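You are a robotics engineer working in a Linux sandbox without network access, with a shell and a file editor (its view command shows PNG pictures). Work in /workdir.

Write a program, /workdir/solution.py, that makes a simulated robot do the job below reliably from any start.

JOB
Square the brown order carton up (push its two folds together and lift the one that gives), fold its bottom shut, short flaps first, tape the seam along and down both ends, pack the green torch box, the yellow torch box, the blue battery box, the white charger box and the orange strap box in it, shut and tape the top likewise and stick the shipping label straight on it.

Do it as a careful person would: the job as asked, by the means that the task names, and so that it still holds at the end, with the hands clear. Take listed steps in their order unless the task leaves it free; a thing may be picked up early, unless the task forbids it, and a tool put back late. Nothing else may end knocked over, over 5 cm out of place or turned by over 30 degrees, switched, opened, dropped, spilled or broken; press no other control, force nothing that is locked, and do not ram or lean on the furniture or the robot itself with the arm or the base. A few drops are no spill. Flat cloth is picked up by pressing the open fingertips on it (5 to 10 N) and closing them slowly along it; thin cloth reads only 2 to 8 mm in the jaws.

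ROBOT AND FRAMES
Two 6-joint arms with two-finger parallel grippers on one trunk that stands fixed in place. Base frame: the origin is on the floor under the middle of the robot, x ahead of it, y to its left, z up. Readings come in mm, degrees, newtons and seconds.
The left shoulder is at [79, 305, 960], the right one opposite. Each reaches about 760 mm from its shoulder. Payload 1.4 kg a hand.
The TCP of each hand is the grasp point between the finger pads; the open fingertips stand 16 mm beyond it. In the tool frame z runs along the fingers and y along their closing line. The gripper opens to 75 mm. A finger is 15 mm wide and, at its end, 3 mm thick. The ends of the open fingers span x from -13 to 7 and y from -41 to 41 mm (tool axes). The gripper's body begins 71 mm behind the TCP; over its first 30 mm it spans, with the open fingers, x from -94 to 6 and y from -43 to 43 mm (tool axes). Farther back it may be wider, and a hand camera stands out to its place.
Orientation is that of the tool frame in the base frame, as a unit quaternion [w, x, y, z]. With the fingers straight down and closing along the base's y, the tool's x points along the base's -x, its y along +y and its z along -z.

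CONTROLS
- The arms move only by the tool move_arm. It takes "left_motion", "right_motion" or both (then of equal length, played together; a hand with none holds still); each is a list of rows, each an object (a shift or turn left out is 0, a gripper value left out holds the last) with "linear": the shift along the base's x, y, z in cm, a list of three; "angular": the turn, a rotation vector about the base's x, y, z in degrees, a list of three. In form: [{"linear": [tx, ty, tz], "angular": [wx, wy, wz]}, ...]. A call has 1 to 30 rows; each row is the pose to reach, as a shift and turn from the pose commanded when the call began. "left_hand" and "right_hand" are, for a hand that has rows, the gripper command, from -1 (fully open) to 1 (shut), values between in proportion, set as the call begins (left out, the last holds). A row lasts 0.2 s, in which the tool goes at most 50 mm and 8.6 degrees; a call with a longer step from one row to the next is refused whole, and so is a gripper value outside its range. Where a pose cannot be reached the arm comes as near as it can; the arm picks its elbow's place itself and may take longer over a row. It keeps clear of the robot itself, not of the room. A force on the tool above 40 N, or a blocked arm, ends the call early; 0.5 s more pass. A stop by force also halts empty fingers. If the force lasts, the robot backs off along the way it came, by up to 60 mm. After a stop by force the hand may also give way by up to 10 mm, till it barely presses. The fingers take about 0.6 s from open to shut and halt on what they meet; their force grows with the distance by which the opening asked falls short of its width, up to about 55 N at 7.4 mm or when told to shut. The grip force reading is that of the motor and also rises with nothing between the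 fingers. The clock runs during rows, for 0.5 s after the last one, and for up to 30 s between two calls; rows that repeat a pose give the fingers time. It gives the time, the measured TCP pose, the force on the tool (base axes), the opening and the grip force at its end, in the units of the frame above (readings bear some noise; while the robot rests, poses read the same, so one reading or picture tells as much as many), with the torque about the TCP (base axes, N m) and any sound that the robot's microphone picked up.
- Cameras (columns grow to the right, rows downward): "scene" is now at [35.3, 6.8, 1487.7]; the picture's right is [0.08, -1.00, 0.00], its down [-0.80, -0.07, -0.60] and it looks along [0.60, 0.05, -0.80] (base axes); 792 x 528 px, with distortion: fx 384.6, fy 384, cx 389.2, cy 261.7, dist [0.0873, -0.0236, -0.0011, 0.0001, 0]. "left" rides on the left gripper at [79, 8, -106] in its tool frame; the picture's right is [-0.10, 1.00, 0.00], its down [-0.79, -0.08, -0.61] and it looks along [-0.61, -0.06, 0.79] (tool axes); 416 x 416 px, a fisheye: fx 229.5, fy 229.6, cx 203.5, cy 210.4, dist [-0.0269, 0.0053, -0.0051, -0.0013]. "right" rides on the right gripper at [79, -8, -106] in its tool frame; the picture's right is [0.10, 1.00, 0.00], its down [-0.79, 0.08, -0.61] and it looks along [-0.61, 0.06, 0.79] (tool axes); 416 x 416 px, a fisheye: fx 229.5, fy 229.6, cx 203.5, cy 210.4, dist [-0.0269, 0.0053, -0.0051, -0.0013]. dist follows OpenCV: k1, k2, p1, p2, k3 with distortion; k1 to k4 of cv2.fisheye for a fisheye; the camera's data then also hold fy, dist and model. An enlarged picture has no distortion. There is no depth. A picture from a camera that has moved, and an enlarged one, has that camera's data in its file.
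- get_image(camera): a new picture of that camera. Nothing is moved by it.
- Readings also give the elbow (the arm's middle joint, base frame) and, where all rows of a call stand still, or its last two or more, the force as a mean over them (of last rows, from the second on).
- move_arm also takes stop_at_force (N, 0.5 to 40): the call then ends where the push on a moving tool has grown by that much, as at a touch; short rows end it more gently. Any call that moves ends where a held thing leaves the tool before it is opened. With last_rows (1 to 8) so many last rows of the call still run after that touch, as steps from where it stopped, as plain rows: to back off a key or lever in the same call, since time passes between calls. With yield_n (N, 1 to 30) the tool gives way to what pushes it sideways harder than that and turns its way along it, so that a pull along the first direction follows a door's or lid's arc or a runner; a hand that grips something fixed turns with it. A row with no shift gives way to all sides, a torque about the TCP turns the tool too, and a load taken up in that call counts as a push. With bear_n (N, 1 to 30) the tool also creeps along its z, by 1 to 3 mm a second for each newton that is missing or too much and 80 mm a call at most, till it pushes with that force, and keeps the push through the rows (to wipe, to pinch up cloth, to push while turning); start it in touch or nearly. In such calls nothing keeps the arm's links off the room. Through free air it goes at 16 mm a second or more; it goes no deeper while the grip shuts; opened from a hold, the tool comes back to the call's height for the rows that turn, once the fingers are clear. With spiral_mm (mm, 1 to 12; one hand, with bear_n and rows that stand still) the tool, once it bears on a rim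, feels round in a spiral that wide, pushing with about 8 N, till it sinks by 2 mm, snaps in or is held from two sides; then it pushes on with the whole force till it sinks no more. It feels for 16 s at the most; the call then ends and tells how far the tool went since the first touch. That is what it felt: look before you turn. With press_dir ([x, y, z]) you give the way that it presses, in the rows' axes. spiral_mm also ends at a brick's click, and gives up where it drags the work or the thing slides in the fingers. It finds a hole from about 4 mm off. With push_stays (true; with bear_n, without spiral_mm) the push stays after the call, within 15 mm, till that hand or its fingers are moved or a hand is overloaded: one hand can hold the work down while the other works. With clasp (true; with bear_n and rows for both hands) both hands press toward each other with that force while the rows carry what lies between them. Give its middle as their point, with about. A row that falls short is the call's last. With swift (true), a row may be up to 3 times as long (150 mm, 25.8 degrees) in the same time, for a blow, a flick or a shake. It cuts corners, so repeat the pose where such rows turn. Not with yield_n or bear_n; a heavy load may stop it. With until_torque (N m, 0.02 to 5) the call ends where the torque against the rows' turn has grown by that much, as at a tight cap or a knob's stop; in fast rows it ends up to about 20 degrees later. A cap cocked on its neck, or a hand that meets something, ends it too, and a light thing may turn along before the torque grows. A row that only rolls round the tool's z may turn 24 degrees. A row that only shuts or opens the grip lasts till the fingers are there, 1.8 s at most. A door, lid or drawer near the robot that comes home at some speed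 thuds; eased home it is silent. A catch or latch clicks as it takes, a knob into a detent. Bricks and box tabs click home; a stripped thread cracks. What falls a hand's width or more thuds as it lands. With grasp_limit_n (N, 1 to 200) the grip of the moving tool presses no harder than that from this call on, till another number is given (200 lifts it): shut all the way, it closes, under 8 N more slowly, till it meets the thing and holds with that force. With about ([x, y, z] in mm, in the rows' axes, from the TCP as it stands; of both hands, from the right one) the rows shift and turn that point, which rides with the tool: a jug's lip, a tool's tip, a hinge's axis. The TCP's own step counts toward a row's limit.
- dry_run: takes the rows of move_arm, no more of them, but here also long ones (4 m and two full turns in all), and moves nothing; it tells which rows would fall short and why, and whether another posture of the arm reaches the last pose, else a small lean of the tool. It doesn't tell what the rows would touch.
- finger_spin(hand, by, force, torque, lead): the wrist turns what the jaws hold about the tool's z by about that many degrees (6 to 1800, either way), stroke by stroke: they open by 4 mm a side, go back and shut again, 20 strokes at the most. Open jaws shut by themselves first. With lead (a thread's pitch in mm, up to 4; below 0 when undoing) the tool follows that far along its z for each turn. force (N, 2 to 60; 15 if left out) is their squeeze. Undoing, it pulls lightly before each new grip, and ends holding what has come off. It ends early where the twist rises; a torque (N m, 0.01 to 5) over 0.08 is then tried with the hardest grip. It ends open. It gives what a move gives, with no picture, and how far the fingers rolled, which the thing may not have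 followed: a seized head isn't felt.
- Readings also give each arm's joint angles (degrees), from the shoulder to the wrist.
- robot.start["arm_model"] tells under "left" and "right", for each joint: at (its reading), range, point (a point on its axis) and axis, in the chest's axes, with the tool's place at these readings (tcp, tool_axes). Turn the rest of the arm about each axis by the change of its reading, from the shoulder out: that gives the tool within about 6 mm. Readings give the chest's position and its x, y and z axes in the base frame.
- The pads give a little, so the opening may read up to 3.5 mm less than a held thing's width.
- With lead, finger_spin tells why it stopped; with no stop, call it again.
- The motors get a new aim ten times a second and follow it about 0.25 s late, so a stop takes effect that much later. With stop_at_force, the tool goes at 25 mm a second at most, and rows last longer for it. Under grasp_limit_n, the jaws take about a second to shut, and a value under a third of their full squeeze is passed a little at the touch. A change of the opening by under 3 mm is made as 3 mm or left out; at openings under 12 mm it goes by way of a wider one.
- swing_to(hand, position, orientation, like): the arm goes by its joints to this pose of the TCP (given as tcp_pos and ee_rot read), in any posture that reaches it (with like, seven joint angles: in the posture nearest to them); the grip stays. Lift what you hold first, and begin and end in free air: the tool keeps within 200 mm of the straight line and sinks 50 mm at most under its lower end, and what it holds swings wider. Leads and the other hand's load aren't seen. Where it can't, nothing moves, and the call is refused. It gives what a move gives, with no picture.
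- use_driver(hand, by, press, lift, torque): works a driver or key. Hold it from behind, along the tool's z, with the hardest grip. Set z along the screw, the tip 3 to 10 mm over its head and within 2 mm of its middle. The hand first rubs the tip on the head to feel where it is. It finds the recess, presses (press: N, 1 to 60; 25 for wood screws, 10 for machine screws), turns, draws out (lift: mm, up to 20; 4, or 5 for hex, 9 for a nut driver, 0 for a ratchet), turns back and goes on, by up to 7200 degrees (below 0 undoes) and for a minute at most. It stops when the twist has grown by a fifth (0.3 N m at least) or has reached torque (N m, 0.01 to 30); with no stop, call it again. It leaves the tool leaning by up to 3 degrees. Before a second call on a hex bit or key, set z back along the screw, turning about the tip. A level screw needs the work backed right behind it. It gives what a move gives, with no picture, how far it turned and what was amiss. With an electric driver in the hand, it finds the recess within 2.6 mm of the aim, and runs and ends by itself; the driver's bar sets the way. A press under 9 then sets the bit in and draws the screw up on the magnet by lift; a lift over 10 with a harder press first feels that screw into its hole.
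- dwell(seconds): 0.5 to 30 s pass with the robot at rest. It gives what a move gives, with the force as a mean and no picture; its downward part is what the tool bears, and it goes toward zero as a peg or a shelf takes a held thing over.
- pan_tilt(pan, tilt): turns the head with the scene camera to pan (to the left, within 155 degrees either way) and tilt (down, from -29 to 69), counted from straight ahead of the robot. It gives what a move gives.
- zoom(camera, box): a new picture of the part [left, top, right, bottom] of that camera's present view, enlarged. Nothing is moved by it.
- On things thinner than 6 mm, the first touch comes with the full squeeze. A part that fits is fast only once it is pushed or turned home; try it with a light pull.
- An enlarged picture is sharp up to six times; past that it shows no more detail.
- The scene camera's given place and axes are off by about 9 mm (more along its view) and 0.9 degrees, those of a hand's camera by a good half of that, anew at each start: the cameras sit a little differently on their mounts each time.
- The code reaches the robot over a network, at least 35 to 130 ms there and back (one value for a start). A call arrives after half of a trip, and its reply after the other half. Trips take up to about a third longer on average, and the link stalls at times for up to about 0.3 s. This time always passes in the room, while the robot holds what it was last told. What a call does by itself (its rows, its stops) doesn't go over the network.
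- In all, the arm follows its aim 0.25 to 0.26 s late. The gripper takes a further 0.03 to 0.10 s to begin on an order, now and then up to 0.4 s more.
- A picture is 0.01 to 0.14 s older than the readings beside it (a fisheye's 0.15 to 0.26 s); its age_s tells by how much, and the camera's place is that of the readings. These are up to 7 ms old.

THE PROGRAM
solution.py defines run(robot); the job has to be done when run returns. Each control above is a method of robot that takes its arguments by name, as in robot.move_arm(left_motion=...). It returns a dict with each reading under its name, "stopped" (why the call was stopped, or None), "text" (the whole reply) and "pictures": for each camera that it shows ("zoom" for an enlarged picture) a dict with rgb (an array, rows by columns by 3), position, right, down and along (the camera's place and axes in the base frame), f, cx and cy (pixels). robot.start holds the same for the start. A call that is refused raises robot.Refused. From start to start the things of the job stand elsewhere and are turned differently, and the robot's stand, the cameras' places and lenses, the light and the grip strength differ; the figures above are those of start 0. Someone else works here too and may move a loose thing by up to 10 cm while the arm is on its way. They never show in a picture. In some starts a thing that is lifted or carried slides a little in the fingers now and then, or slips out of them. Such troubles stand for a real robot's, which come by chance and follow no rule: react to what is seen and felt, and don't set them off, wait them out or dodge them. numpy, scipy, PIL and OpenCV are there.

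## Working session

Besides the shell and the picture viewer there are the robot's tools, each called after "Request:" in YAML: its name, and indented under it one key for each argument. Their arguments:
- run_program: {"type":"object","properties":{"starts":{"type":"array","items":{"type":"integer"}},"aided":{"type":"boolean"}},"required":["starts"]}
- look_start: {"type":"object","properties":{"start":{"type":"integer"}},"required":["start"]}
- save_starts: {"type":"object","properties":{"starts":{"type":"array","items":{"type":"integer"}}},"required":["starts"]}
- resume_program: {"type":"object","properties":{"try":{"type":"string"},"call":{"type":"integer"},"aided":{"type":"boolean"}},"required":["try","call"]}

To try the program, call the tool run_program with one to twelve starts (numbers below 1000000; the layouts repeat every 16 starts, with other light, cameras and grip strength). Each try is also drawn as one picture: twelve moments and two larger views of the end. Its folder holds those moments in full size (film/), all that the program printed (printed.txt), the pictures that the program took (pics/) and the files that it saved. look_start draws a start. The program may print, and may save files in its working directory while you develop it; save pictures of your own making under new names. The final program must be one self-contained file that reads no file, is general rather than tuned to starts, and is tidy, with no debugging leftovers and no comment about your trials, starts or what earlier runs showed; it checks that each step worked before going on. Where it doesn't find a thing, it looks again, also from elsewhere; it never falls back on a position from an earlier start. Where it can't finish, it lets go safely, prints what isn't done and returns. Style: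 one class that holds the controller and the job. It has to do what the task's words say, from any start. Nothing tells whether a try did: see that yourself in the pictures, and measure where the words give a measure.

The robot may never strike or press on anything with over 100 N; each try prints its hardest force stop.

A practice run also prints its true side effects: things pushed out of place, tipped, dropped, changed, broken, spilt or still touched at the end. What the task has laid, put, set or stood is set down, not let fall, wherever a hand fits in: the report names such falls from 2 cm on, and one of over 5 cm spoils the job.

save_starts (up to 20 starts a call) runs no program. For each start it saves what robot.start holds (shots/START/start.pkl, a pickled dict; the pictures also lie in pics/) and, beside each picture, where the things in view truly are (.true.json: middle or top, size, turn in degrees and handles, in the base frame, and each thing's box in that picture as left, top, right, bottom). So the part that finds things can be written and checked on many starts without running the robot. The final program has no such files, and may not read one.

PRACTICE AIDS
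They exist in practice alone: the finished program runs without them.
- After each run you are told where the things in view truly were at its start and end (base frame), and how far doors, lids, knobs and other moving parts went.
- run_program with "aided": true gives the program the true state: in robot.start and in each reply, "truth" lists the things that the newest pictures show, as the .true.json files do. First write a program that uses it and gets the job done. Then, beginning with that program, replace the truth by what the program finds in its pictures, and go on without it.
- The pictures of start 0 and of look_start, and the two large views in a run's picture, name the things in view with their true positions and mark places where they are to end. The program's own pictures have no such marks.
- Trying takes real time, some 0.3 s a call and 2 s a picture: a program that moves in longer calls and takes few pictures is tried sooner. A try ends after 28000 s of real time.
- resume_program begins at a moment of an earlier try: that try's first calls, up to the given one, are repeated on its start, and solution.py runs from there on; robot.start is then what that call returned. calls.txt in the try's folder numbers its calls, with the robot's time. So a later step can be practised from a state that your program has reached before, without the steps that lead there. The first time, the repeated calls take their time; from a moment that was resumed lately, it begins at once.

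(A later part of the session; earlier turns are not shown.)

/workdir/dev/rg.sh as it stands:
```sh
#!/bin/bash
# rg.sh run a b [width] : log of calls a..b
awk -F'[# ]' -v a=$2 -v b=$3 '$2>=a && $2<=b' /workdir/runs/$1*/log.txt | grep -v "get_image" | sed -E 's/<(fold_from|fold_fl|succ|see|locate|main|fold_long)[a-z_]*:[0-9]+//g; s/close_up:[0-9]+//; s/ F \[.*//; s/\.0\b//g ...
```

```bash
cd /workdir && cat src/c_sight.py
```

```text
    # ------------------------------------------------------------ seeing

    def unhidden(self, view, bare=False):
        """Per pixel: 0 where an arm or, unless bare, what it holds is in the way, else 1."""
        clear = np.ones(view['rgb'].shape[:2], np.float32)
        for hand in HANDS:
            beads = self.beads(hand, solve(hand, self.tool(hand))[0], self.width(hand), bare)
            depths = (beads[:, :3] - view['position']) @ view['along']
            beads, depths = beads[depths > 60], depths[depths > 60]
            for pixel, radius in zip(project(view, beads[:, :3]), view['f'] * (1.15 * beads[:, 3] + 11) / depths):
                cv2.circle(clear, tuple(int(value) for value in pixel.clip(-9000, 9000)), int(radius), 0, -1)
        return clear

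    def overview(self):
        """The head's whole view, with its colours worked out and what lies beyond the table masked."""
        view = remounted(self.call('get_image', camera='scene')['pictures']['scene'], self.mount)
        if self.tint is None:
            self.tint = table_tint(view)
        values, unhidden = chroma(view), self.unhidden(view)
        light = table_light(values, self.tint, unhidden)
        self.head = dict(view, size=view['rgb'].shape[1::-1], rgb=None, lights=np.dstack([values[..., 2], light]))
        tiles = corners(solid(pose(), (x, y, TABLE), (130, 200, 0)) for x in range(215, 1020, 130) for y in range(-700, 701, 200))
        return dict(view, tones=tones(values, self.tint, light), unhidden=unhidden * (outline(view, tiles) > 0), print=3)

    def close_up(self, point, radius, bare=False):
        """An enlarged view from the head of what lies within radius of a point, matched to the overview's exposure."""
        size = np.array(self.head['size'])
        half = radius * self.head['f'] / np.dot(point - self.head['position'], self.head['along'])
        half = np.clip(half, size[1] / 12, size[1] / 2) * size / size[1]
        middle = np.clip(project(self.head, point), half, size - half)
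        left, top, right, bottom = box = [int(value) for value in (*(middle - half), *(middle + half))]
        view = halved(remounted(self.call('zoom', camera='scene', box=box)['pictures']['zoom'], self.mount))
        values, unhidden = chroma(view), self.unhidden(view, bare)
        before, light = np.moveaxis(cv2.resize(self.head['lights'][top:bottom, left:right], unhidden.shape[::-1]), -1, 0)
        exposure = np.median((values[..., 2] - before)[unhidden >= unhidden.max()])
        strokes = 3 if view['f'] < 600 else 5  # pixels across printed strokes
        return dict(view, tones=tones(values, self.tint, light + exposure), unhidden=unhidden, print=strokes)

    def calibrate(self):
        views = []
        for pan, tilt in ((-45, 66), (-30, 35), (30, 35), (45, 66), (0, 68), (0, 53)):
            self.call('pan_tilt', pan=pan, tilt=tilt)
            views.append(self.call('get_image', camera='scene')['pictures']['scene'])
        self.mount = mounting_error(views)

    def search(self, view, scores, model, height, yaws, joined=5):
        """The places (x, y, yaw) at which a model fits patches of its colour, the best first."""
        def cover(place):
            return covered(view, scores, model(*place))

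        def fit(place):
            return agreement(view, scores, model(*place))

        def centred(point, yaw):
            moments = cv2.moments(outline(view, sum(model(*point[:2], yaw)[::2], [])) * view['unhidden'])
            middle = on_plane(view, vec(moments['m10'], moments['m01']) / (moments['m00'] + 1), height)
            return vec(*(2 * point - middle)[:2], yaw)

        points = patches(view, scores[0], height, joined)
        behind, beside, _ = apply(inverse(self.poses['card']), points).T
        groups = [sorted((centred(point, yaw) for yaw in yaws), key=cover)[-4:] for point in points[(behind < 0) | (abs(beside) > 260)]]
        found = [max((fitted(view, scores, model, trial, (12, 12, 8), rounds=1) for trial in group), key=cover)
                 for group in sorted(groups, key=lambda group: fit(group[-1]))[-5:]]
        return sorted((place for place in found if fit(place) > 0), key=fit, reverse=True)

    def locate(self, name, scoring, model, height, radius, yaws, guess=None, joined=5, good=0.6, around=None):
        """A thing's place (x, y, yaw) and a view of it. It is sought at guess, around a point, all over, then with the head turned."""
        def guesses():
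            if guess is not None:
                yield guess
            for point in (guess, around):
                if point is not None:
                    view = self.close_up(vec(*point[:2], height), radius + 170)
                    yield from self.search(view, scoring(view), model, height, yaws, joined)[:2]
            for pan in (0, 30, -30):
                if pan:
                    self.call('pan_tilt', pan=pan, tilt=50)
                view = self.overview()
                if pan:
                    self.call('pan_tilt', pan=0, tilt=53)
                    self.overview()
                yield from self.search(view, scoring(view), model, height, yaws, joined)[:3]

        for trial in guesses():
            near = self.close_up(vec(*trial[:2], height), radius)
            scores = scoring(near)
            if trial is guess and in_sight(near, model(*guess)) < 0.25 and covered(near, scores[:1], model(*guess)) > -20:
                return guess, near
            turns = (0, 180, 30, 210, -30, 150) if len(scores) > 1 else (0,)
            place = max((fitted(near, scores, model, trial + (0, 0, turn), (8, 8, 4)) for turn in turns),
                        key=lambda place: covered(near, scores, model(*place)))
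            if agreement(near, scores, model(*place)) > good:
                return place, near
        raise RuntimeError(f'the {name} is not to be seen')

    def known_place(self, name):
        return vec(*self.poses[name][:2, 3], heading(self.poses[name])) if name in self.poses else None

    def body(self, place=None, shear=None):
        """Frame at the middle of the carton's walls, with z toward its upper (or near) end."""
        place = self.place if place is None else place
        if self.lying:
            rise = CARD + WIDTH / 2 * np.sin(np.radians(self.shear if shear is None else shear))
            return level(*place, TABLE + rise) @ pose(R=rot(Y, -90))
        return level(*place, TABLE + DEPTH / 2 + (FLAP if self.lower == OPEN else CARD / 2))

    def carton_at(self, place=None, shear=None, upper=None):
        return carton_solids(self.body(place, shear), self.shear if shear is None else shear,
                             self.upper if upper is None else upper, self.lower)

    def set_carton(self, place=None, **state):
        self.place = self.place if place is None else np.array(place, float)
        vars(self).update(state)
        self.solids['carton'] = self.carton_at()

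    def see_carton(self, with_shear=False):
        """The carton's place, and the angle between its walls as long as that can change."""
        def model(x, y, yaw, shear=self.shear):
            return [corners(self.carton_at((x, y, yaw), shear))]

        def scoring(view):
            flaps = [solid(self.rim(), (15, 0, 55), (WIDTH + 50, LENGTH + 50, 110))] if self.upper == HALF_SHUT else []
            contents = [solid(self.rim(), (0, 0, -35), (WIDTH, LENGTH - 40, 0))] if self.packed else []
            if self.packed and self.upper == SHUT:
                contents = [solid(self.label_place(), (0, 0, 0), (LABEL_SIZE[0] + 50, LABEL_SIZE[1] + 40, 0))]
            score = likeness(view, 'brown') * (outline(view, corners(flaps)) == 0)
            score = np.where(outline(view, corners(self.solids['card'])) > 0, score.clip(-1, 0), score)
            return [np.where(outline(view, corners(contents)) > 0, score.clip(0), score)]

        (x, y, yaw), view = self.locate('carton', scoring, model, self.body((0, 0, 0))[2, 3], 260, range(-45, 46, 15), self.place,
                                        good=0.3 if self.upper in (BENT, HALF_SHUT) else 0.55)
        place = vec(x, y, wrap(yaw, 180))
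        if with_shear or self.shear > 45 and self.lower == OPEN and self.upper in (OPEN, SPLAYED, BENT):
            *place, self.shear = fitted(view, scoring(view), model, vec(*place, self.shear), (5, 5, 2, 4))
        self.set_carton(place)
        return view

    def see_tube(self):
        """The lying carton's place and the angle between its walls."""
        view = self.close_up(vec(*self.place[:2], TABLE + 70), 290)
        scores = [likeness(view, 'brown')]

        def model(x, y, yaw, shear):
            return [corners(self.carton_at((x, y, yaw), np.clip(shear, 2, 135)))]

        x, y, _ = next(iter(patches(view, scores[0], TABLE + 70, 5)), (*self.place[:2], 0))
        found = [fitted(view, scores, model, vec(x, y, self.place[2], shear), (12, 12, 5, 12)) for shear in (5, 50, 90)]
        best = max(found, key=lambda parameters: agreement(view, scores, model(*parameters)))
        self.set_carton(best[:3], shear=float(np.clip(best[3], 2, 135)))
        if agreement(view, scores, model(*best)) < 0.6:
            self.see_carton()

    def see_gun(self):
        place, _ = self.locate('tape gun', coloured('red'), lambda *place: [gun_red_parts(level(*place, GUN_HEIGHT))], GUN_HEIGHT + 20,
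                            190, range(0, 360, 15), self.known_place('gun'), joined=25)
        self.set_gun(level(*place, GUN_HEIGHT))

    def set_gun(self, G):
        self.poses['gun'], self.solids['gun'] = G, gun_solids(G)

    def see_label(self):
        def model(*place):
            return [label_parts(level(*place, LABEL_HEIGHT), FLAT)]

        (x, y, yaw), _ = self.locate('label', coloured('white'), model, LABEL_HEIGHT, 110, range(-45, 46, 15), self.known_place('label'))
        label = self.poses['label'] = level(x, y, wrap(yaw, 180), LABEL_HEIGHT)
        self.solids['feeder'] = [solid(label, (26, 0, -38), (114, 116, 76)), solid(label, (0, 0, 0), (*LABEL_SIZE, 2))]

    def resting(self, colour, x, y, yaw):
        """The pose of a box at a place on its board, or beside it."""
        outside = max((max(np.abs(apply(inverse(T), (x, y, 0))[:2]) - half[:2]) for T, half in self.solids.get('order board', [])), default=-99)
        return level(x, y, yaw, np.interp(outside, (-10, 20), (BOARD_TOP, TABLE)) + GOODS[colour][2] / 2)

    def box_model(self, colour):
        return lambda *place: box_layers(self.resting(colour, *place), np.array(GOODS[colour]), self.head['position'])

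    def box_scoring(self, colour, glaring=False):
        """Scores a view for a box, leaving out what the boxes in front of it hide. A glaring top looks white."""
        def distance(name):
            return np.linalg.norm((self.poses[name][:3, 3] - self.head['position'])[:2]) if name in self.poses else np.inf

        def scoring(view):
            view = dict(view, unhidden=view['unhidden'] * (outline(view, masked) == 0))
            top, *others = box_scores(view, colour)
            if glaring:
                near_colour = cv2.dilate(likeness(view, colour), np.ones((int(view['f'] / 7),) * 2)) > 0.5
                top = np.where(near_colour, np.maximum(top, likeness(view, 'white')), top)
            return [top, *others]

        masked = corners(self.solids[name][0] for name in GOODS
                         if name in self.solids and name != colour and (glaring or distance(name) < distance(colour) - 30))
        return scoring

    def see_box(self, colour, glaring=False):
        length, _, height = GOODS[colour]
        others = [self.poses[name][:3, 3] for name in GOODS if name in self.solids]
        try:
            place, view = self.locate(colour + ' box', self.box_scoring(colour, glaring), self.box_model(colour), BOARD_TOP + height / 2,
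                                      length / 2 + 50, range(0, 360, 20), self.known_place(colour), good=0.45,
                                      around=np.mean(others, 0) if others else None)
        except RuntimeError:
            if glaring:
                raise
            return self.see_box(colour, glaring=True)
        self.set_box(colour, self.resting(colour, *place))
        return view

    def box_has_moved(self, colour, before):
        """Whether a box, of which the hand may now hide a part, fits its known place worse than in an earlier view."""
        layers = self.box_model(colour)(*self.known_place(colour))
        now = self.close_up(self.poses[colour][:3, 3], GOODS[colour][0] / 2 + 50)
        fits = [agreement(view, [score * now['unhidden'] for score in self.box_scoring(colour)(view)], layers) for view in (before, now)]
        return fits[1] < fits[0] - 0.25

    def set_box(self, colour, B):
        self.poses[colour], self.solids[colour] = B, [solid(B, (0, 0, 0), GOODS[colour])]

    def see_card(self):
        def model(*place):
            return [corners([sign_solid(level(*place))])]

        view = self.overview()
        white = [cv2.morphologyEx(likeness(view, 'white'), cv2.MORPH_CLOSE, np.ones((25, 25))) * view['unhidden']]
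        trial = max((vec(x, y, 0) for x in range(500, 900, 40) for y in range(-200, 350, 50)), key=lambda place: covered(view, white, model(*place)))
        self.poses['card'] = level(*fitted(view, white, model, trial, (20, 20, 4)))
        self.solids['card'] = [sign_solid(self.poses['card'])]

    def see_scale(self):
        """Correct the head camera's place along its view by the known size of the flat carton."""
        def model(x, y, yaw, nearer):
            return [[part - nearer * view['along'] * (0, 0, 1) for part in corners(self.carton_at((x, y, yaw)))]]

        view = self.see_carton()
        nearer = fitted(view, [likeness(view, 'brown')], model, vec(*self.place, -OUTLINE_GAIN), (3, 3, 1, 8))[3]
        self.mount[2] += np.clip(nearer + OUTLINE_GAIN, -20, 20)
        self.overview()
        self.see_carton()

    def see_boards(self):
        """The two boards, each of which lies under some of the things."""
        goods = np.mean([self.poses[colour][:2, 3] for colour in GOODS], 0)
        tools = (self.poses['label'][:2, 3] + 2 * self.poses['gun'][:2, 3]) / 3
        for name, size, middle, yaw in (('order board', (210, 320, 8), goods, heading(self.poses['green'])),
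                                        ('tools board', (340, 270, 8), tools, heading(self.poses['label']))):
            def model(*place, size=size):
                return [corners([solid(level(*place), (0, 0, 4), size)])]

            near = self.close_up(vec(*middle, TABLE), 260)
            self.poses[name] = level(*fitted(near, [likeness(near, 'slate')], model, vec(*middle, yaw), (25, 25, 4)))
            self.solids[name] = [solid(self.poses[name], (0, 0, 4), size)]

    def survey(self):
        self.travel(PARKED, PARKED, grip={'left': 0, 'right': 0})
        self.calibrate()
        self.see_card()
        self.see_scale()
        self.see_gun()
        self.see_label()
        for colour in 2 * list(GOODS):  # the second time it is known which box hides which
            self.see_box(colour)
        self.see_boards()
```

```bash
cd /workdir && cat src/f_pack.py
```

```text
    # ------------------------------------------------------------ packing

    def plan_grip(self, colour, B, offset, obstacles):
        """The most upright way to take a box at B: the tool's pose, its lean along the box and its opening. None if there is none."""
        size = GOODS[colour]
        opening = min(FULL_OPENING, size[1] + 26)
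        tilts = np.linspace(-11, 11, 9)  # jaws that are tilted more only wedge on a box's edges
        options = sorted(itertools.product((0, 180), (0, -7, 7, -14, 14), tilts), key=lambda option: abs(option[1]) + abs(option[2]))
        grips = np.array([B @ pose(R=rot(Z, flip)) @ box_grip(size, offset, lean, tilt) for flip, lean, tilt in options])
        rooms = [self.room('left', poses, obstacles, opening) + 6 for poses in (grips, grips @ pose(-55 * Z))]
        margins = [solve('left', poses)[1] for poses in (shifted(grips, -15 * Z), shifted(grips, 25 * Z) @ pose(-45 * Z))]
        for wanted in (4, 1):
            for T, (_, lean, _), room in zip(grips, options, np.min(rooms + margins, 0)):
                if room > wanted:
                    return T, lean, opening
        return None

    def neighbours(self, colour):
        """The boxes on the table that are of the same kind: fingers that take a torch box stay above the small ones."""
        return [other for other in (TORCHES if colour in TORCHES else SMALL_GOODS) if other != colour and other in self.solids]

    def clearing_move(self, colour, offset):
        """Which box to slide, and how, to bring a box within reach and leave room for the fingers beside it."""
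        B, names = self.poses[colour], self.neighbours(colour)
        inward = unit((LEFT_SHOULDER - B[:3, 3]) * (1, 1, 0))
        reach = next((distance for distance in range(0, 150, 5) if self.plan_grip(colour, shifted(B, distance * inward), offset, [])), 150)
        nearest_x = corners(self.solids['order board'])[0][:, 0].min()
        for distance, name, axis, sign in itertools.product(() if reach else (20, 35, 55, 80), (colour, *names), (0, 1), (1, -1)):
            shift = sign * distance * self.poses[name][:3, axis]
            moved = {**self.poses, name: shifted(self.poses[name], shift)}
            if shift @ inward < -0.3 * distance or moved[name][0, 3] < nearest_x and shift[0] < -10:
                continue
            if gap_to_solids(placed(moved[name], box_beads(GOODS[name])), self.obstacles(name, 'order board'), floor=0) > -6 and self.plan_grip(
                    colour, moved[colour], offset, [solid(moved[other], (0, 0, 0), np.add(GOODS[other], 8)) for other in names]):
                return name, shift
        return colour, (reach + (12 if reach and colour in TORCHES else 30)) * inward

    def make_way(self, colour, shift):
        """Slide on ahead the boxes that a box's shift would run into, or leave no room for a finger beside."""
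        B, distance = self.poses[colour], np.linalg.norm(shift)
        shares = np.linspace(0, 1, int(distance / 4) + 2)
        swept = placed(shifted(B, shares[:, None] * shift), box_beads(GOODS[colour]))
        for other in GOODS:
            if other in self.solids and (self.poses[other] - B)[:3, 3] @ shift > 25 * distance:
                gaps = gap_to_solids(swept, self.solids[other], floor=0)
                tight = gaps < min(gaps[0] - 1, (22 if other in TORCHES else 14) if other in self.neighbours(colour) else 0)
                if tight[:-2].any():
                    self.slide_box(other, (1 - shares[tight.argmax()]) * shift)

    def slide_box(self, colour, shift):
        """Hook the shut fingers behind a box and draw it along. Where they cannot get behind it, they draw it a little by its top."""
        self.make_way(colour, shift)
        self.see_box(colour)
        B, size, back = self.poses[colour], np.array(GOODS[colour]), -unit(shift)
        edge = np.min(size[:2] / 2 / (np.abs(back @ B[:3, :2]) + 1e-6))
        obstacles, options = self.obstacles(colour, 'order board'), []
        for beyond, slant, side in itertools.product((9, 5, 0, -5, -14), range(20, 72, 4), (1, -1)):
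            tip = B[:3, 3] + (edge + beyond) * back + (size[2] / 2 - max(0, beyond) / 2) * Z
            T = at_tip(tip, frame(back * np.tan(np.radians(slant)) - Z, side * np.cross(Z, back)))
            room = self.room('left', np.array([T, shifted(T, 30 * Z), shifted(T, shift / 3)]), obstacles, 0).min()
            options.append((1.5 * min(room, 6) + beyond - 0.1 * slant - 99 * (room < -3), beyond, T, tip))
        merit, beyond, T, tip = max(options, key=lambda option: option[0])
        if merit < -50:
            raise RuntimeError(f'the {colour} box is out of reach')
        distance, press = (np.linalg.norm(shift), -2.2 * Z) if beyond >= 5 else (min(np.linalg.norm(shift), 35), -3.5 * Z)
        self.travel(left=shifted(T, 30 * Z), grip={'left': 0})
        self.go(left=[T, loaded('left', T, (press, tip))], step=10, rest=2)
        start, pull = self.tool('left'), 0.0
        for _ in range(3):
            lacking = distance + 3 + (self.tool('left') - start)[:3, 3] @ back
            if lacking > 3:
                pull += min(lacking, 25) if pull else lacking
                self.go(left=loaded('left', shifted(T, -pull * back), (press - 2 * back, tip - pull * back)), step=8, rest=2)
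        self.go(left=[shifted(T, (5 - distance) * back + height * Z) for height in (0, 50)], step=20)
        self.set_box(colour, shifted(B, -distance * back))
        self.park('left')
        self.see_box(colour)

    def close_on(self, colour, T):
        """Bring the open jaws down round a box and shut them. The height of a small box's grip is felt from what it lies on."""
        size, up = GOODS[colour], -T[:3, 2]
        if colour in TORCHES:
            if self.descend('left', T, 45 * up) > 16:
                return False
        else:
            rise = size[2] - 11 - self.opening['left'] / 2 * abs(T[2, 1])
            higher = self.descend('left', shifted(T, -rise * up), (rise + 35) * up, beyond=12)
            self.go(left=shifted(T, (higher + 2) * up), step=8, rest=2)
        self.grip('left', 0, rest=8, grasp_limit_n=BOX_SQUEEZE)
        return self.width('left') > min(size) - 6

    def take_box(self, colour, offset):
        """Returns the tool's lean along the box."""
        size, misses, aimed_at = GOODS[colour], 0, pose()
        for attempt in range(10):
            for other in self.neighbours(colour) if attempt else ():
                self.see_box(other)
            view = self.see_box(colour)
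            B = self.poses[colour]
            plan = self.plan_grip(colour, B, offset, self.obstacles(colour, 'order board', *(SMALL_GOODS if colour in TORCHES else ())))
            if plan is None:
                self.slide_box(*self.clearing_move(colour, offset))
                continue
            T, lean, opening = plan
            T = shifted(T, (0, 9, -9)[misses % 3] * B[:3, 1])
            self.travel(left=T @ pose(-55 * Z), grip={'left': opening})
            seen_there_again, aimed_at = rows_between(aimed_at, B, 4, 4) < 1, B
            if not seen_there_again and self.box_has_moved(colour, view):
                self.park('left')
                continue
            if self.close_on(colour, T):
                self.box_taken_at = self.tool('left')
                self.go(left=shifted(T, 15 * Z), step=5, rest=3)
                if self.width('left') > min(size) - 6:
                    self.load['left'] = placed(inverse(box_grip(size, offset, lean)), box_beads(size))
                    del self.solids[colour]
                    self.go(left=shifted(T, 25 * Z) @ pose(-45 * Z), step=15)
                    return lean
            misses += 1
            self.grip('left', opening)
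            self.go(left=T @ pose(-55 * Z))
            self.park('left')
        raise RuntimeError(f'the {colour} box could not be taken')

    def put_box_back(self):
        T = self.box_taken_at
        self.travel(left=shifted(T, 25 * Z) @ pose(-45 * Z), step=28)
        self.go(left=[shifted(T, 15 * Z), T], step=10, rest=3)
        self.load['left'] = None
        self.grip('left', min(self.width('left') + 16, FULL_OPENING))
        self.go(left=T @ pose(-55 * Z))

    def floor(self):
        """Frame in the middle of the upright carton's floor, with x along the carton and y toward the robot."""
        return level(*self.place, TABLE + 2 * CARD + 0.5) @ pose(R=rot(Z, 90))

    def entry(self, T):
        """The way down between the flaps, in the middle of the carton, toward the tool's pose T."""
        floor = self.floor()
        middle = shifted(T, -0.7 * floor[:3, 1] * (floor[:3, 1] @ (T - floor)[:3, 3]) - T[2, 3] * Z)
        return [within_reach('left', shifted(middle, height * Z), -floor[:3, 0]) for height in (1000, 960, 920, 885)]

    def roomiest(self, poses):
        """Of the left tool's poses in the carton, the one that keeps the hand and wrist farthest from the flaps."""
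        beads = self.beads('left', solve('left', np.array(poses))[0], 45)[:, UPPER_BEADS:]
        high = np.flatnonzero(beads[0, :, 2] > TABLE + DEPTH)
        return poses[gap_to_solids(beads[:, high], self.carton_at()).argmax()]

    def set_in(self, T, beyond, gap):
        """Set the left hand's box down in the carton with the tool at about T, and open the jaws by gap."""
        way, across = self.entry(T), self.floor()[:3, 1]
        self.travel(left=way[0], step=30)
        self.go(left=way[1:], step=20, rest=0)
        for shift in (0, 8, -8, 16, -16):
            if self.descend('left', shifted(T, shift * across), 72 * Z, beyond) < 12 + beyond:
                self.go(left=shifted(self.aim['left'], -0.6 * min(self.lag('left')[2] + 3, 0) * Z), step=8)
                self.load['left'] = None
                self.grip('left', self.width('left') + gap)
                if self.width('left') < self.opening['left'] - 1.2:
                    self.grip('left', self.width('left') - 2)
                return
        raise RuntimeError('something is in the way in the carton')

    def push_to_wall(self, side):
        """Feel the top of the torch box just set in, and push it to its wall. Returns the frame of the lane beside it."""
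        def fingers(y, z):
            return floor @ at_tip(vec(5, side * y, z), rot(X, -7 * (side < 0)) @ frame(-Z, X))

        floor, (_, width, height) = self.floor(), GOODS['green']
        outward = side * floor[:3, 1]
        self.go(left=shifted(self.aim['left'], 55 * Z), step=15, rest=0)
        self.grip('left', 0, rest=2)
        higher = self.descend('left', fingers(35, height), 28 * Z, beyond=12)
        if abs(higher) > 18:
            raise RuntimeError('the torch box does not lie flat in the carton')
        floor = shifted(floor, higher * Z)
        self.go(left=fingers(35, height + 20), step=15, rest=0)
        for y in (-8, 0, -16, 8):
            if self.descend('left', fingers(y, height - 22), 42 * Z) < 13:
                self.go(left=shifted(self.aim['left'], (40 - y) * outward), step=6, rest=2)
                face = outward @ (apply(self.tool('left'), (0, 0, 12)) - floor[:3, 3]) + 4
                self.go(left=shifted(self.aim['left'], -20 * outward), step=10, rest=0)
                return shifted(floor, outward * (face - (WIDTH - CARD) / 2 + width))
        raise RuntimeError('the torch boxes lie askew')

    def pack_box(self, colour):
        """The torch boxes go along the walls, blue and white in the lane between them, and orange on top of blue."""
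        if colour in self.packed:
            return
        size, lane = GOODS[colour], None
        side = 1 if colour in ('yellow', 'white') else -1
        self.park()
        lean = self.take_box(colour, 0 if colour in TORCHES else 18 * side)
        self.see_carton()
        if colour in TORCHES:
            hold = box_grip(size, 0, lean, -7 * (side < 0))
            self.set_in(self.roomiest([self.floor() @ pose((x, 35 * side, size[2] / 2)) @ hold for x in range(-25, 26, 5)]), 12, 12)
            self.packed.append(colour)
            lane = self.push_to_wall(side)
        else:
            # The fingers thicken upward, so they stop short of the floor in order not to wedge in the lane.
            height = {'blue': 36, 'white': 41, 'orange': 53}[colour]
            tcp = self.floor() @ self.middle_lane @ pose((23 * side, 0, height))
            self.set_in(self.roomiest([tcp @ pose(R=rot(Y, lean) @ frame(-Z, X)) for lean in range(-12, 13, 2)]), 0, 5)
            self.packed.append(colour)
        self.go(left=shifted(self.aim['left'], 55 * Z), step=15, rest=2)
        if self.lag('left')[2] > 14:
            self.grip('left', max(0, self.width('left') - 6))
        self.go(left=self.entry(self.aim['left'])[::-1], step=25)
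        self.park('left')
        self.grip('left', 40, rest=1, grasp_limit_n=200)
        self.see_carton()
        if lane is not None:
            self.middle_lane = inverse(self.floor()) @ lane
```

```bash
cd /workdir && bash dev/rg.sh 160_start157 535 600 200 | head -90
```

```text
#535 zoom 529 -23 790 -83 90 
#535 see_gun gun 485.1 -409.7 777. err 0.1 -2.7 0. 0.2
#536 travel:841<take_gun:1534 r p 475. -355.4 857.3 lag 1.2 -0.4 -1.3
#537 zoom 529 -23 790 -83 90 ktf 90.1 ftf 90.2 rtf 89.9 
#537 see_gun gun 485.6 -410.1 777. err 0.6 -3.1 0. 0.4
#538 descend:752<take_gun:1538 r p 477.1 -355.3 813.2 lag -1. -0.4 -2.2
#539 descend:755<take_gun:1538 r p 475.8 -355.6 791. lag -0.6 -0.6 -2.1
#540 descend:755<take_gun:1538 r p 476. -355.5 771.1 lag -0.8 -0.7 -2.2
#541 grip:748<take_gun:1539 r p 479. -357.1 772.4 lag -4. 1. -3.6
#542 take_gun:1544<put_gun_back:1584 r p 482.3 -356.1 841.1 lag 5.6 -7.8 14.8
#543 travel:841<lay_gun:1552 r p 516.8 -278. 836.2 lag 16.6 1.4 15. 
#544 lay_gun:1553<put_gun_back:1585 r p 527.4 -278.3 778.8 lag -14.1 -0.2 -8.7
#545 grip:748<lay_gun:1555 r p 517.9 -279. 773.9 lag -3.9 0.5 -3.6
#546 lay_gun:1557<put_gun_back:1585 r p 513.5 -278.9 851.9 lag 0.9 0.4 3.5
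#547 travel:841<park:853 r p 116.5 -567.1 1048.8 lag -0.5 0.2 0.1
#548 zoom 529 -23 790 -83 90 
#548 see_gun gun 581.4 -258.3 777. err 1.4 -0.3 0. 1
#548 STEP 16 lay the label on the carton t=1087
#549 zoom 529 -23 790 -83 90 
#549 see_carton 439.9 -33.9 7.3 88.6 err 1.7 0.3 0. 0.3 0
#550 zoom 529 -23 790 -83 90 
#550 see_label label 629.4 -422.7 823. err 1.4 -2.7 0. 0
#551 travel:841<take_label:2041 r p 523.8 -419.2 837.2 lag -1.5 1.4 -2.7
#552 zoom 529 -23 790 -83 90 ktf 90.1 fbf 90 ftf 90.2 rtf 89.9 
#552 see_label label 629.3 -422.7 823. err 1.3 -2.7 0. -0
#553 take_label:2045<lay_label:2068 r p 549.9 -418. 829.3 lag 4.6 -0.5 5.5
#554 take_label:2046<lay_label:2068 r p 570.1 -418.9 830.2 lag 7.2 -0.4 10.4
#555 grip:748<take_label:2047 r p 573. -420. 834.8 lag 4.1 0.8 5.5
#556 take_label:2048<lay_label:2068 r p 522.5 -417.2 931.5 lag -0.1 -0.6 3.1
#557 zoom <label_at:2031 529 -23 790 -83 90 ktf 90.1 fbf 90 ftf 90.2 rtf 89.9 
#557 label_at 568.9 -363.9 863. 26.6 fit -0.15 628 -420 823 -91 0 438.2 -34.2 790. 7
#558 travel:841<park:853 r p 117.1 -567.2 1047.1 lag -1.1 0.2 1.8
#559 zoom 529 -23 790 -83 90 
#559 see_label label 629.7 -422.5 823. err 1.7 -2.5 0. -0.2
#560 travel:841<take_label:2041 r p 522.7 -418.7 836.4 lag -0.1 1.5 -2. 
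#561 zoom 529 -23 790 -83 90 ktf 90.1 fbf 90 ftf 90.2 rtf 89.9 
#561 see_label label 629.6 -422.4 823. err 1.6 -2.4 0. -0.3
#562 take_label:2045<lay_label:2068 r p 550.4 -417.4 831.6 lag 4.3 -0.6 3.1
#563 take_label:2046<lay_label:2068 r p 570. -418.1 831. lag 7.2 -0.8 6.9
#564 grip:748<take_label:2047 r p 574.8 -418.3 836.1 lag 2.3 -0.6 1.6
#565 take_label:2048<lay_label:2068 r p 522.4 -416.5 930.7 lag 0.3 -0.8 3.9
#566 zoom <label_at:2031 529 -23 790 -83 90 ktf 90.1 fbf 90 ftf 90.2 rtf 89.9 
#566 label_at 569.5 -362.3 863. 26.8 fit -0.15 628 -420 823 -91 0 438.2 -34.2 790. 7
#567 travel:841<park:853 r p 117.4 -567.2 1046.9 lag -1.5 0.3 2. 
#568 zoom 529 -23 790 -83 90 
#568 see_label label 629.8 -422.3 823. err 1.8 -2.3 0. -0.3
#569 travel:841<take_label:2041 r p 523. -417.4 836.8 lag -0.2 0.7 -2.3
#570 zoom 529 -23 790 -83 90 ktf 90.1 fbf 90 ftf 90.2 rtf 89.9 
#570 see_label label 629.5 -422.2 823. err 1.5 -2.2 0. -0.3
#571 take_label:2045<lay_label:2068 r p 551.3 -417.6 831.8 lag 3.6 -0. 2.8
#572 take_label:2046<lay_label:2068 r p 569.7 -417.3 831.3 lag 6.9 -0.7 6.4
#573 grip:748<take_label:2047 r p 574.6 -418.4 836.8 lag 1.8 0.4 0.5
#574 take_label:2048<lay_label:2068 r p 523. -416.5 930.9 lag -0.2 -0.3 3.6
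#575 zoom <label_at:2031 529 -23 790 -83 90 ktf 90.1 fbf 90 ftf 90.2 rtf 89.9 
#575 label_at 566.6 -375.3 863. -17.5 fit -0.24 629 -420 823 -91 0 438.2 -34.2 790. 7
#576 travel:841<park:853 r p 118. -565.7 1046.9 lag -2.1 -1.3 2. 
#577 zoom 529 -23 790 -83 90 
#577 see_label label 630.2 -422.2 823. err 1.2 -2.2 0. -0.3
#578 travel:841<take_label:2041 r p 524.1 -416.8 837. lag -0.9 0.2 -2.5
#579 zoom 529 -23 790 -83 90 ktf 90.1 fbf 90 ftf 90.2 rtf 89.9 
#579 see_label label 630.1 -422.2 823. err 1.1 -2.2 0. -0.4
#580 take_label:2045<lay_label:2068 r p 554.6 -417.4 837.1 lag 0.6 -0. -2.6
#581 take_label:2046<lay_label:2068 r p 569.2 -417.7 829.8 lag 4.7 -0.2 2.3
#582 grip:748<take_label:2047 r p 570.5 -418.3 830.9 lag 3.3 0.4 1. 
#583 take_label:2048<lay_label:2068 r p 522.8 -415.6 931.4 lag 0.4 -1.1 3.1
#584 zoom <label_at:2031 529 -23 790 -83 90 ktf 90.1 fbf 90 ftf 90.2 rtf 89.9 
#584 label_at 570.9 -363.3 863. 25.8 fit -0.13 629 -420 823 -91 0 438.2 -34.2 790. 7
#585 travel:841<park:853 r p 117.5 -566.8 1048.1 lag -1.6 -0.1 0.8
#585 Trouble the label could not be taken take_label:2053<lay_label:2068
#586 back_off:850<let_go:2140 l p 116.6 567.3 1049.3 lag -0.1 0. 0. 
#587 back_off:850<let_go:2140 r p 117.8 -566.7 1047.8 lag -0.3 -0.1 0.3
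#588 travel:841<park:853 l p 116.6 567.3 1049.4 lag -0.6 -0.5 -0.5
#589 travel:841<park:853 r p 116.5 -566.6 1047.8 lag -0.6 -0.4 1.1
#590 STEP 16 lay the label on the carton t=1165
#591 zoom 529 -23 790 -83 90 
#591 see_carton 439.9 -34. 7.1 88.6 err 1.7 0.2 0. 0.1 0
#592 zoom 529 -23 790 -83 90 
#592 see_label label 630.1 -422.2 823. err 1.1 -2.2 0. -0.4
#593 travel:841<take_label:2041 r p 523.8 -417.7 836.2 lag -0.8 1.2 -1.7
#594 zoom 529 -23 790 -83 90 ktf 90.1 ftf 90.2 rtf 89.9 
#594 see_label label 630. -422.2 823. err 1. -2.2 0. -0.6
#595 take_label:2045<lay_label:2068 r p 554.6 -417.7 835.9 lag 0.4 0.4 -1.4
#596 take_label:2046<lay_label:2068 r p 569.5 -417.6 830.8 lag 4.1 0.1 2.5
#597 grip:748<take_label:2047 r p 571.2 -417.6 831.8 lag 2.3 0.2 1.4
#598 take_label:2048<lay_label:2068 r p 523.9 -415.9 931.2 lag -0.8 -0.6 3.4
#599 zoom <label_at:2031 529 -23 790 -83 90 ktf 90.1 ftf 90.2 rtf 89.9 
#599 label_at 572. -363.7 863. 26 fit -0.13 629 -420 823 -91 0 438.2 -34.2 790. 7
#600 travel:841<park:853 r p 117. -565.3 1046.8 lag -1.1 -1.6 2.1
```

```bash
cd /workdir && cat src/b_motion.py && cat dev/picn.py | head -40
```

```text
class CartonPacker:
    """The controller and the job. A step that goes wrong raises RuntimeError."""

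    def __init__(self, robot):
        self.robot = robot
        self.reading = dict(robot.start)
        self.aim = {hand: self.tool(hand) for hand in HANDS}
        self.drift = dict.fromkeys(HANDS, 0.0)  # how far a commanded pose may be from the aim since rows fell short
        self.opening = {hand: FULL_OPENING for hand in HANDS}
        self.load = {hand: None for hand in HANDS}  # beads of what each hand carries, in its tool frame
        self.sounds = []
        self.random = np.random.default_rng(0)
        self.head = None
        self.mount = np.zeros(6)
        self.tint = None
        self.solids = {'trunk': TRUNK}
        self.poses = {}
        self.gun_grip = None  # the right tool's pose in the gun's frame
        self.roller_error = np.zeros(3)  # how far the held gun's roller is from where the readings put it
        self.droop = dict.fromkeys(HANDS, 0.0)  # how far the fingertips of a hand that points ahead are below the readings
        self.holding_flaps = False
        self.box_taken_at = None  # the left tool's pose there
        self.packed = []
        self.middle_lane = None  # between the torch boxes, in the carton's frame
        self.place = None  # the carton's x, y and yaw
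        self.lying = True
        self.shear = 2.0  # angle between its walls
        self.upper = self.lower = OPEN  # its flaps that face up (or the robot), and the others

    # ------------------------------------------------------------ moving

    def call(self, control, **arguments):
        try:
            reply = getattr(self.robot, control)(**arguments)
        except self.robot.Refused as refusal:
            raise RuntimeError(f'{control} was refused: {refusal}') from None
        self.reading.update(reply)
        self.sounds += (reply.get('heard') or '').split(', ')
        return reply

    def tool(self, hand):
        w, x, y, z = self.reading[hand + '_ee_rot']
        return pose(self.reading[hand + '_tcp_pos'], Rotation.from_quat([x, y, z, w]).as_matrix())

    def width(self, hand):
        return self.reading[hand + '_grip_width']

    def lag(self, hand, point=(0, 0, 16)):
        """How far a point of the tool stays behind its commanded place."""
        return apply(self.aim[hand], point) - apply(self.tool(hand), point)

    def play(self, rows, grip=None, **options):
        """Run rows of poses, given by hand, with the grippers set to the given openings."""
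        self.opening.update(grip or {})
        for snags in range(8):
            before = self.aim
            trouble, rows = self.send(rows, grip or {}, options)
            if not trouble:
                return
            hand = 'left' if '(left hand)' in trouble else 'right'
            if 'left the tool' not in trouble:
                break
            if self.load[hand] is not None:
                self.call('dwell', seconds=1.5)
                if self.width(hand) < 12:
                    self.load[hand] = None
                break
            # Nothing was meant to be held: the jaws only came free of something that they touched.
            if snags:
                grip = {**(grip or {}), hand: min(self.opening[hand] + 3, FULL_OPENING)}
                self.opening.update(grip)
            lags = sum(np.linalg.norm(np.array(poses[:30])[:, :3, 3] - self.aim[hand][:3, 3], axis=1) for hand, poses in rows.items())
            rows = self.rows_through({**{hand: [T] for hand, T in before.items()}, **{hand: poses[lags.argmin():] for hand, poses in rows.items()}})
        raise RuntimeError(trouble)

    def send(self, rows, grip, options):
        """Returns what stopped the rows, if anything did, and the rows from that call on."""
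        while any(rows.values()):
            arguments = {hand + '_hand': float(1 - 2 * opening / FULL_OPENING) for hand, opening in grip.items()}
            for hand, poses in rows.items():
                A = self.aim[hand]
                arguments[hand + '_motion'] = [
                    {'linear': ((T[:3, 3] - A[:3, 3]) / 10).tolist(), 'angular': to_rotvec(T[:3, :3] @ A[:3, :3].T).tolist()}
                    for T in poses[:30]]
            reply = self.call('move_arm', **arguments, **options)
            shortfalls, done = re.findall(r'(left|right) hand out of reach.*?row (\d+).*?short by ([\d.]+) mm', reply['text']), 30
            for hand, row, distance in shortfalls:
                self.drift[hand] += float(distance) + 1
                done = min(done, int(row))
            untouched = f"row {len(rows.get('right', ())[:30])} (right hand): the arm was blocked;"
            if self.load['right'] is not None and untouched in (reply['stopped'] or ''):
                self.drift = dict.fromkeys(HANDS, 1.0)  # all rows ran and no contact is told of: that is the sag under the gun
            elif reply['stopped'] or shortfalls and max(self.drift.values()) > 30:
                self.aim, self.drift = {hand: self.tool(hand) for hand in HANDS}, dict.fromkeys(HANDS, 1.0)
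                self.anchor(*HANDS)
                return reply['stopped'] or 'an arm cannot go where it should', rows
            self.aim = {**self.aim, **{hand: poses[:done][-1] for hand, poses in rows.items()}}
            rows = {hand: poses[done:] for hand, poses in rows.items()}
            if not shortfalls:
                self.anchor(*HANDS if reply['stopped'] else rows)
        return None, rows

    def anchor(self, *hands):
        """Rows are relative, so where the robot's commanded pose has drifted from the aim, this brings it back."""
        for hand in filter(self.drift.get, hands):
            x, y, z, w = Rotation.from_matrix(self.aim[hand][:3, :3]).as_quat().tolist()
            with contextlib.suppress(RuntimeError):
                self.call('swing_to', hand=hand, position=self.aim[hand][:3, 3].tolist(), orientation=[w, x, y, z],
                          like=self.reading[hand + '_joint angles'])
                self.drift[hand] = 0.0

    def rows_through(self, ways, step=35.0, turn=7.0):
        """Rows that lead straight through each hand's list of poses; step and turn limit a row."""
        rows, at = {hand: [] for hand in ways}, self.aim
        for index in range(max(map(len, ways.values()))):
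            to = {hand: reachable(hand, way[min(index, len(way) - 1)]) for hand, way in ways.items()}
            count = max(1, int(np.ceil(max(rows_between(at[hand], to[hand], step, turn) for hand in ways) - 1e-6)))
            for hand in ways:
                rows[hand] += [reachable(hand, blend(at[hand], to[hand], (row + 1) / count)) for row in range(count)]
            at = to
        return rows

    def go(self, left=None, right=None, step=35.0, turn=7.0, rest=1, grip=None):
        """Move through one pose or a list of poses for each hand, then rest for some rows."""
        ways = {hand: way if isinstance(way, list) else [way] for hand, way in zip(HANDS, (left, right)) if way is not None}
        self.play({hand: poses + poses[-1:] * rest for hand, poses in self.rows_through(ways, step, turn).items()}, grip)

    def go_both(self, pairs, **options):
        self.go(*([pair[hand] for pair in pairs] for hand in HANDS), **options)

    def grip(self, hand, opening, rest=4, **options):
        self.play({hand: [self.aim[hand]] * rest}, {hand: opening}, **options)

    def descend(self, hand, T, above, beyond=0.0):
        """Come down on a pose from `above` it, making up for the arm's sag. Returns how much higher the tool came to rest."""
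        self.go(**{hand: shifted(T, above)}, step=20, rest=2)
        sag = self.lag(hand).clip(-15, 15)
        for shift in (above / 2, -beyond * unit(above)):
            self.go(**{hand: shifted(T, sag + shift)}, step=12, rest=2)
            if (self.lag(hand) - sag)[2] < -9:
                break
        return (self.tool(hand) - T)[2, 3]

    def feel_down(self, poses, step=3.0):
        """Lower the hands step by step about the given poses until they touch. Returns how much higher each one did."""
        self.go(**{hand: shifted(T, 3 * step * Z) for hand, T in poses.items()}, step=12, rest=3)
        sag = {hand: self.lag(hand)[2] for hand in poses}
        for height in step * np.arange(2, -6, -1):
            free = [hand for hand in poses if self.lag(hand)[2] > sag[hand] - 0.84 * step]
            if free:
                self.go(**{hand: shifted(poses[hand], height * Z) for hand in free}, rest=2)
        return {hand: Z * (self.tool(hand) - T)[2, 3] for hand, T in poses.items()}

    def beads(self, hand, q=None, opening=None, bare=False):
        """An arm with its hand and, unless bare, its load as beads, at joint angles (or a stack of them)."""
        q = solve(hand, self.aim[hand])[0] if q is None else q
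        parts = hand_beads(hand, max(self.opening[hand], self.width(hand)) if opening is None else opening)
        if self.load[hand] is not None and not bare:
            parts = np.vstack([parts, self.load[hand]])
        return np.concatenate([placed(T, beads) for T, beads in zip(links(hand, q), (*LINK_BEADS, parts))], -2)

    def obstacles(self, *ignored):
        return [part for name, parts in self.solids.items() if name not in ignored for part in parts]

    def room(self, hand, poses, obstacles, opening=None):
        """Clearance from the obstacles at each pose, cut down where a joint is near its limit."""
        q, margin = solve(hand, poses)
        return np.minimum(gap_to_solids(self.beads(hand, q, opening)[..., UPPER_BEADS:, :], obstacles), 4 * margin - 8)

    def route(self, hand, goal, opening):
        """Joint angles along a smooth way to goal that keeps clear of all that is known and of the other arm."""
        start = solve(hand, self.aim[hand])[0]
        obstacles, other = self.obstacles(), self.beads(OTHER[hand])
        sag = vec(0, 0, 0 if self.load[hand] is None else LOAD_SAG[hand], 0)
        coarse, fine = (0.5 - 0.5 * np.cos(np.linspace(0, np.pi, count)) for count in (28, 161))

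        def way(bends, t):
            t = t[:, None]
            q = start + (goal - start) * t + 3 * t * (1 - t) * ((1 - t) * bends[..., None, :6] + t * bends[..., None, 6:])
            return q.clip(np.minimum(JOINT_LOW + 4, np.minimum(start, goal)), np.maximum(JOINT_HIGH - 4, np.maximum(start, goal)))

        def gaps(q):
            beads = self.beads(hand, q, max(opening, self.width(hand)))
            solved, margin = solve(hand, forward(hand, q))
            unsound = (np.abs(solved - q).max(-1) > 1) | (margin < 0)
            return np.minimum(gap_to_solids(beads[..., UPPER_BEADS:, :] - sag, obstacles), gap_to_beads(beads, other) - 20) - 60 * unsound

        ends = gaps(np.array([start, goal]))
        wanted = np.minimum(40, np.minimum(ends[0] + 120 * coarse, ends[1] + 120 * (1 - coarse)))

        def lacks(bends):
            return np.concatenate([(wanted - gaps(way(bends, coarse))).clip(0), 0.12 * bends], -1)

        def slopes(bends):
            values = lacks(bends + np.vstack([np.zeros(12), np.eye(12)]))
            return (values[1:] - values[0]).T

        best, best_lack = np.zeros(12), np.inf
        for attempt in range(6):
            trials = 12.0 * attempt * self.random.normal(size=(40 if attempt else 1, 12))
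            bends = trials[(lacks(trials) ** 2).sum(1).argmin()]
            bends = least_squares(lambda change: lacks(bends + change), np.zeros(12), lambda change: slopes(bends + change),
                                  x_scale=15, max_nfev=14, ftol=0.01).x + bends
            lack = lacks(bends)[:-12].max()
            if lack < best_lack:
                best, best_lack = bends, lack
            if best_lack < 8 + 3 * attempt:
                break
        if gaps(way(best, fine)).min() < min(ends.min() - 5, 5):
            raise RuntimeError(f'the {hand} arm has no free way')
        return way(best, fine)

    def travel(self, left=None, right=None, grip=None, step=38.0):
        """Take one arm after the other through free air to a pose, or to joint angles."""
        for hand, goal in zip(HANDS, (left, right)):
            if goal is None:
                continue
            if goal.ndim == 2:
                goal, _ = solve(hand, reachable(hand, goal))
            opening = (grip or {}).get(hand, self.opening[hand])
            poses = forward(hand, self.route(hand, goal, opening))
            done = np.cumsum([0] + [rows_between(A, B, step, step / 5.5) for A, B in zip(poses, poses[1:])])
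            if done[-1] > 0.02 or opening != self.opening[hand]:
                rows = list(poses[np.searchsorted(done, np.linspace(0, done[-1], int(done[-1]) + 2)[1:-1])]) + [poses[-1]]
                self.go(**{hand: rows}, step=48, turn=8.4, grip={hand: opening} if grip and hand in grip else None)

    def back_off(self, hand):
        """Stop pushing, and leave what the hand is near by the straight way that gains the most room."""
        T = self.tool(hand)
        directions = (Z, -T[:3, 2], Z - T[:3, 2], Z + SIDE[hand] * Y, Z - X, Z - SIDE[hand] * Y, SIDE[hand] * Y)
        ways = np.array([[shifted(T, distance * unit(direction)) for distance in (0, 10, 25, 45, 70, 100)] for direction in directions])
        rooms = np.minimum(self.room(hand, ways, self.obstacles()), 30)
        best = rooms.sum(1).argmax()
        self.go(**{hand: list(ways[best, :rooms[best].argmax() + 1])}, step=12)

    def park(self, *hands):
        self.travel(**{hand: PARKED for hand in hands or HANDS})

import sys,glob,re,os
def pics_of(run):
    """call number -> picture file, for zoom and get_image calls"""
    d=glob.glob('/workdir/runs/%s*'%run)[0]; calls=[int(m.group(1)) for l in open(d+'/log.txt') for m in [re.match(r'#(\d+) (zoom|get_image)',l)] if m]
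    files=[f for f in sorted(glob.glob(d+'/pics/*.png'),key=lambda f:int(os.path.basename(f).split('_')[0])) if not os.path.basename(f).startswith('000')]
    if 'KEEP=False' in open(d+'/solution.py').read(): files=files[:-1]
    return dict(zip(calls[::-1],files[::-1]))
if __name__=='__main__':
    # picn.py cols width [crop=l,t,r,b] run:call ...
    import cv2,numpy as np
    cols,w=int(sys.argv[1]),int(sys.argv[2]); a=sys.argv[3:]; crop=None
    if a[0].startswith('crop'): crop=[int(x) for x in a.pop(0)[5:].split(',')]
    ims=[]
    for x in a:
        r,ns=x.split(':'); P=pics_of(r)
        for n in ns.split(','):
            n=min(k for k in P if k>=int(n)); im=cv2.imread(P[n])
            if crop: im=im[crop[1]:crop[3],crop[0]:crop[2]]
            im=cv2.resize(im,(w,w*2//3 if not crop and im.shape[0]<im.shape[1] else w*im.shape[0]//im.shape[1]),interpolation=cv2.INTER_AREA if w<im.shape[1] else cv2.INTER_CUBIC); cv2.putText(im,'%s #%d'%(r,n),(3,14),0,.45,(0,255,255),1); ims.append(im)
    ims+=[0*ims[0]]*(-len(ims)%cols); cv2.imwrite('/workdir/tmp/s.png',np.vstack([np.hstack(ims[i:i+cols]) for i in range(0,len(ims),cols)]))
```

```bash
cd /workdir && python3 dev/picn.py 2 700 160_start157:552,557
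```

```text
(no output)
```

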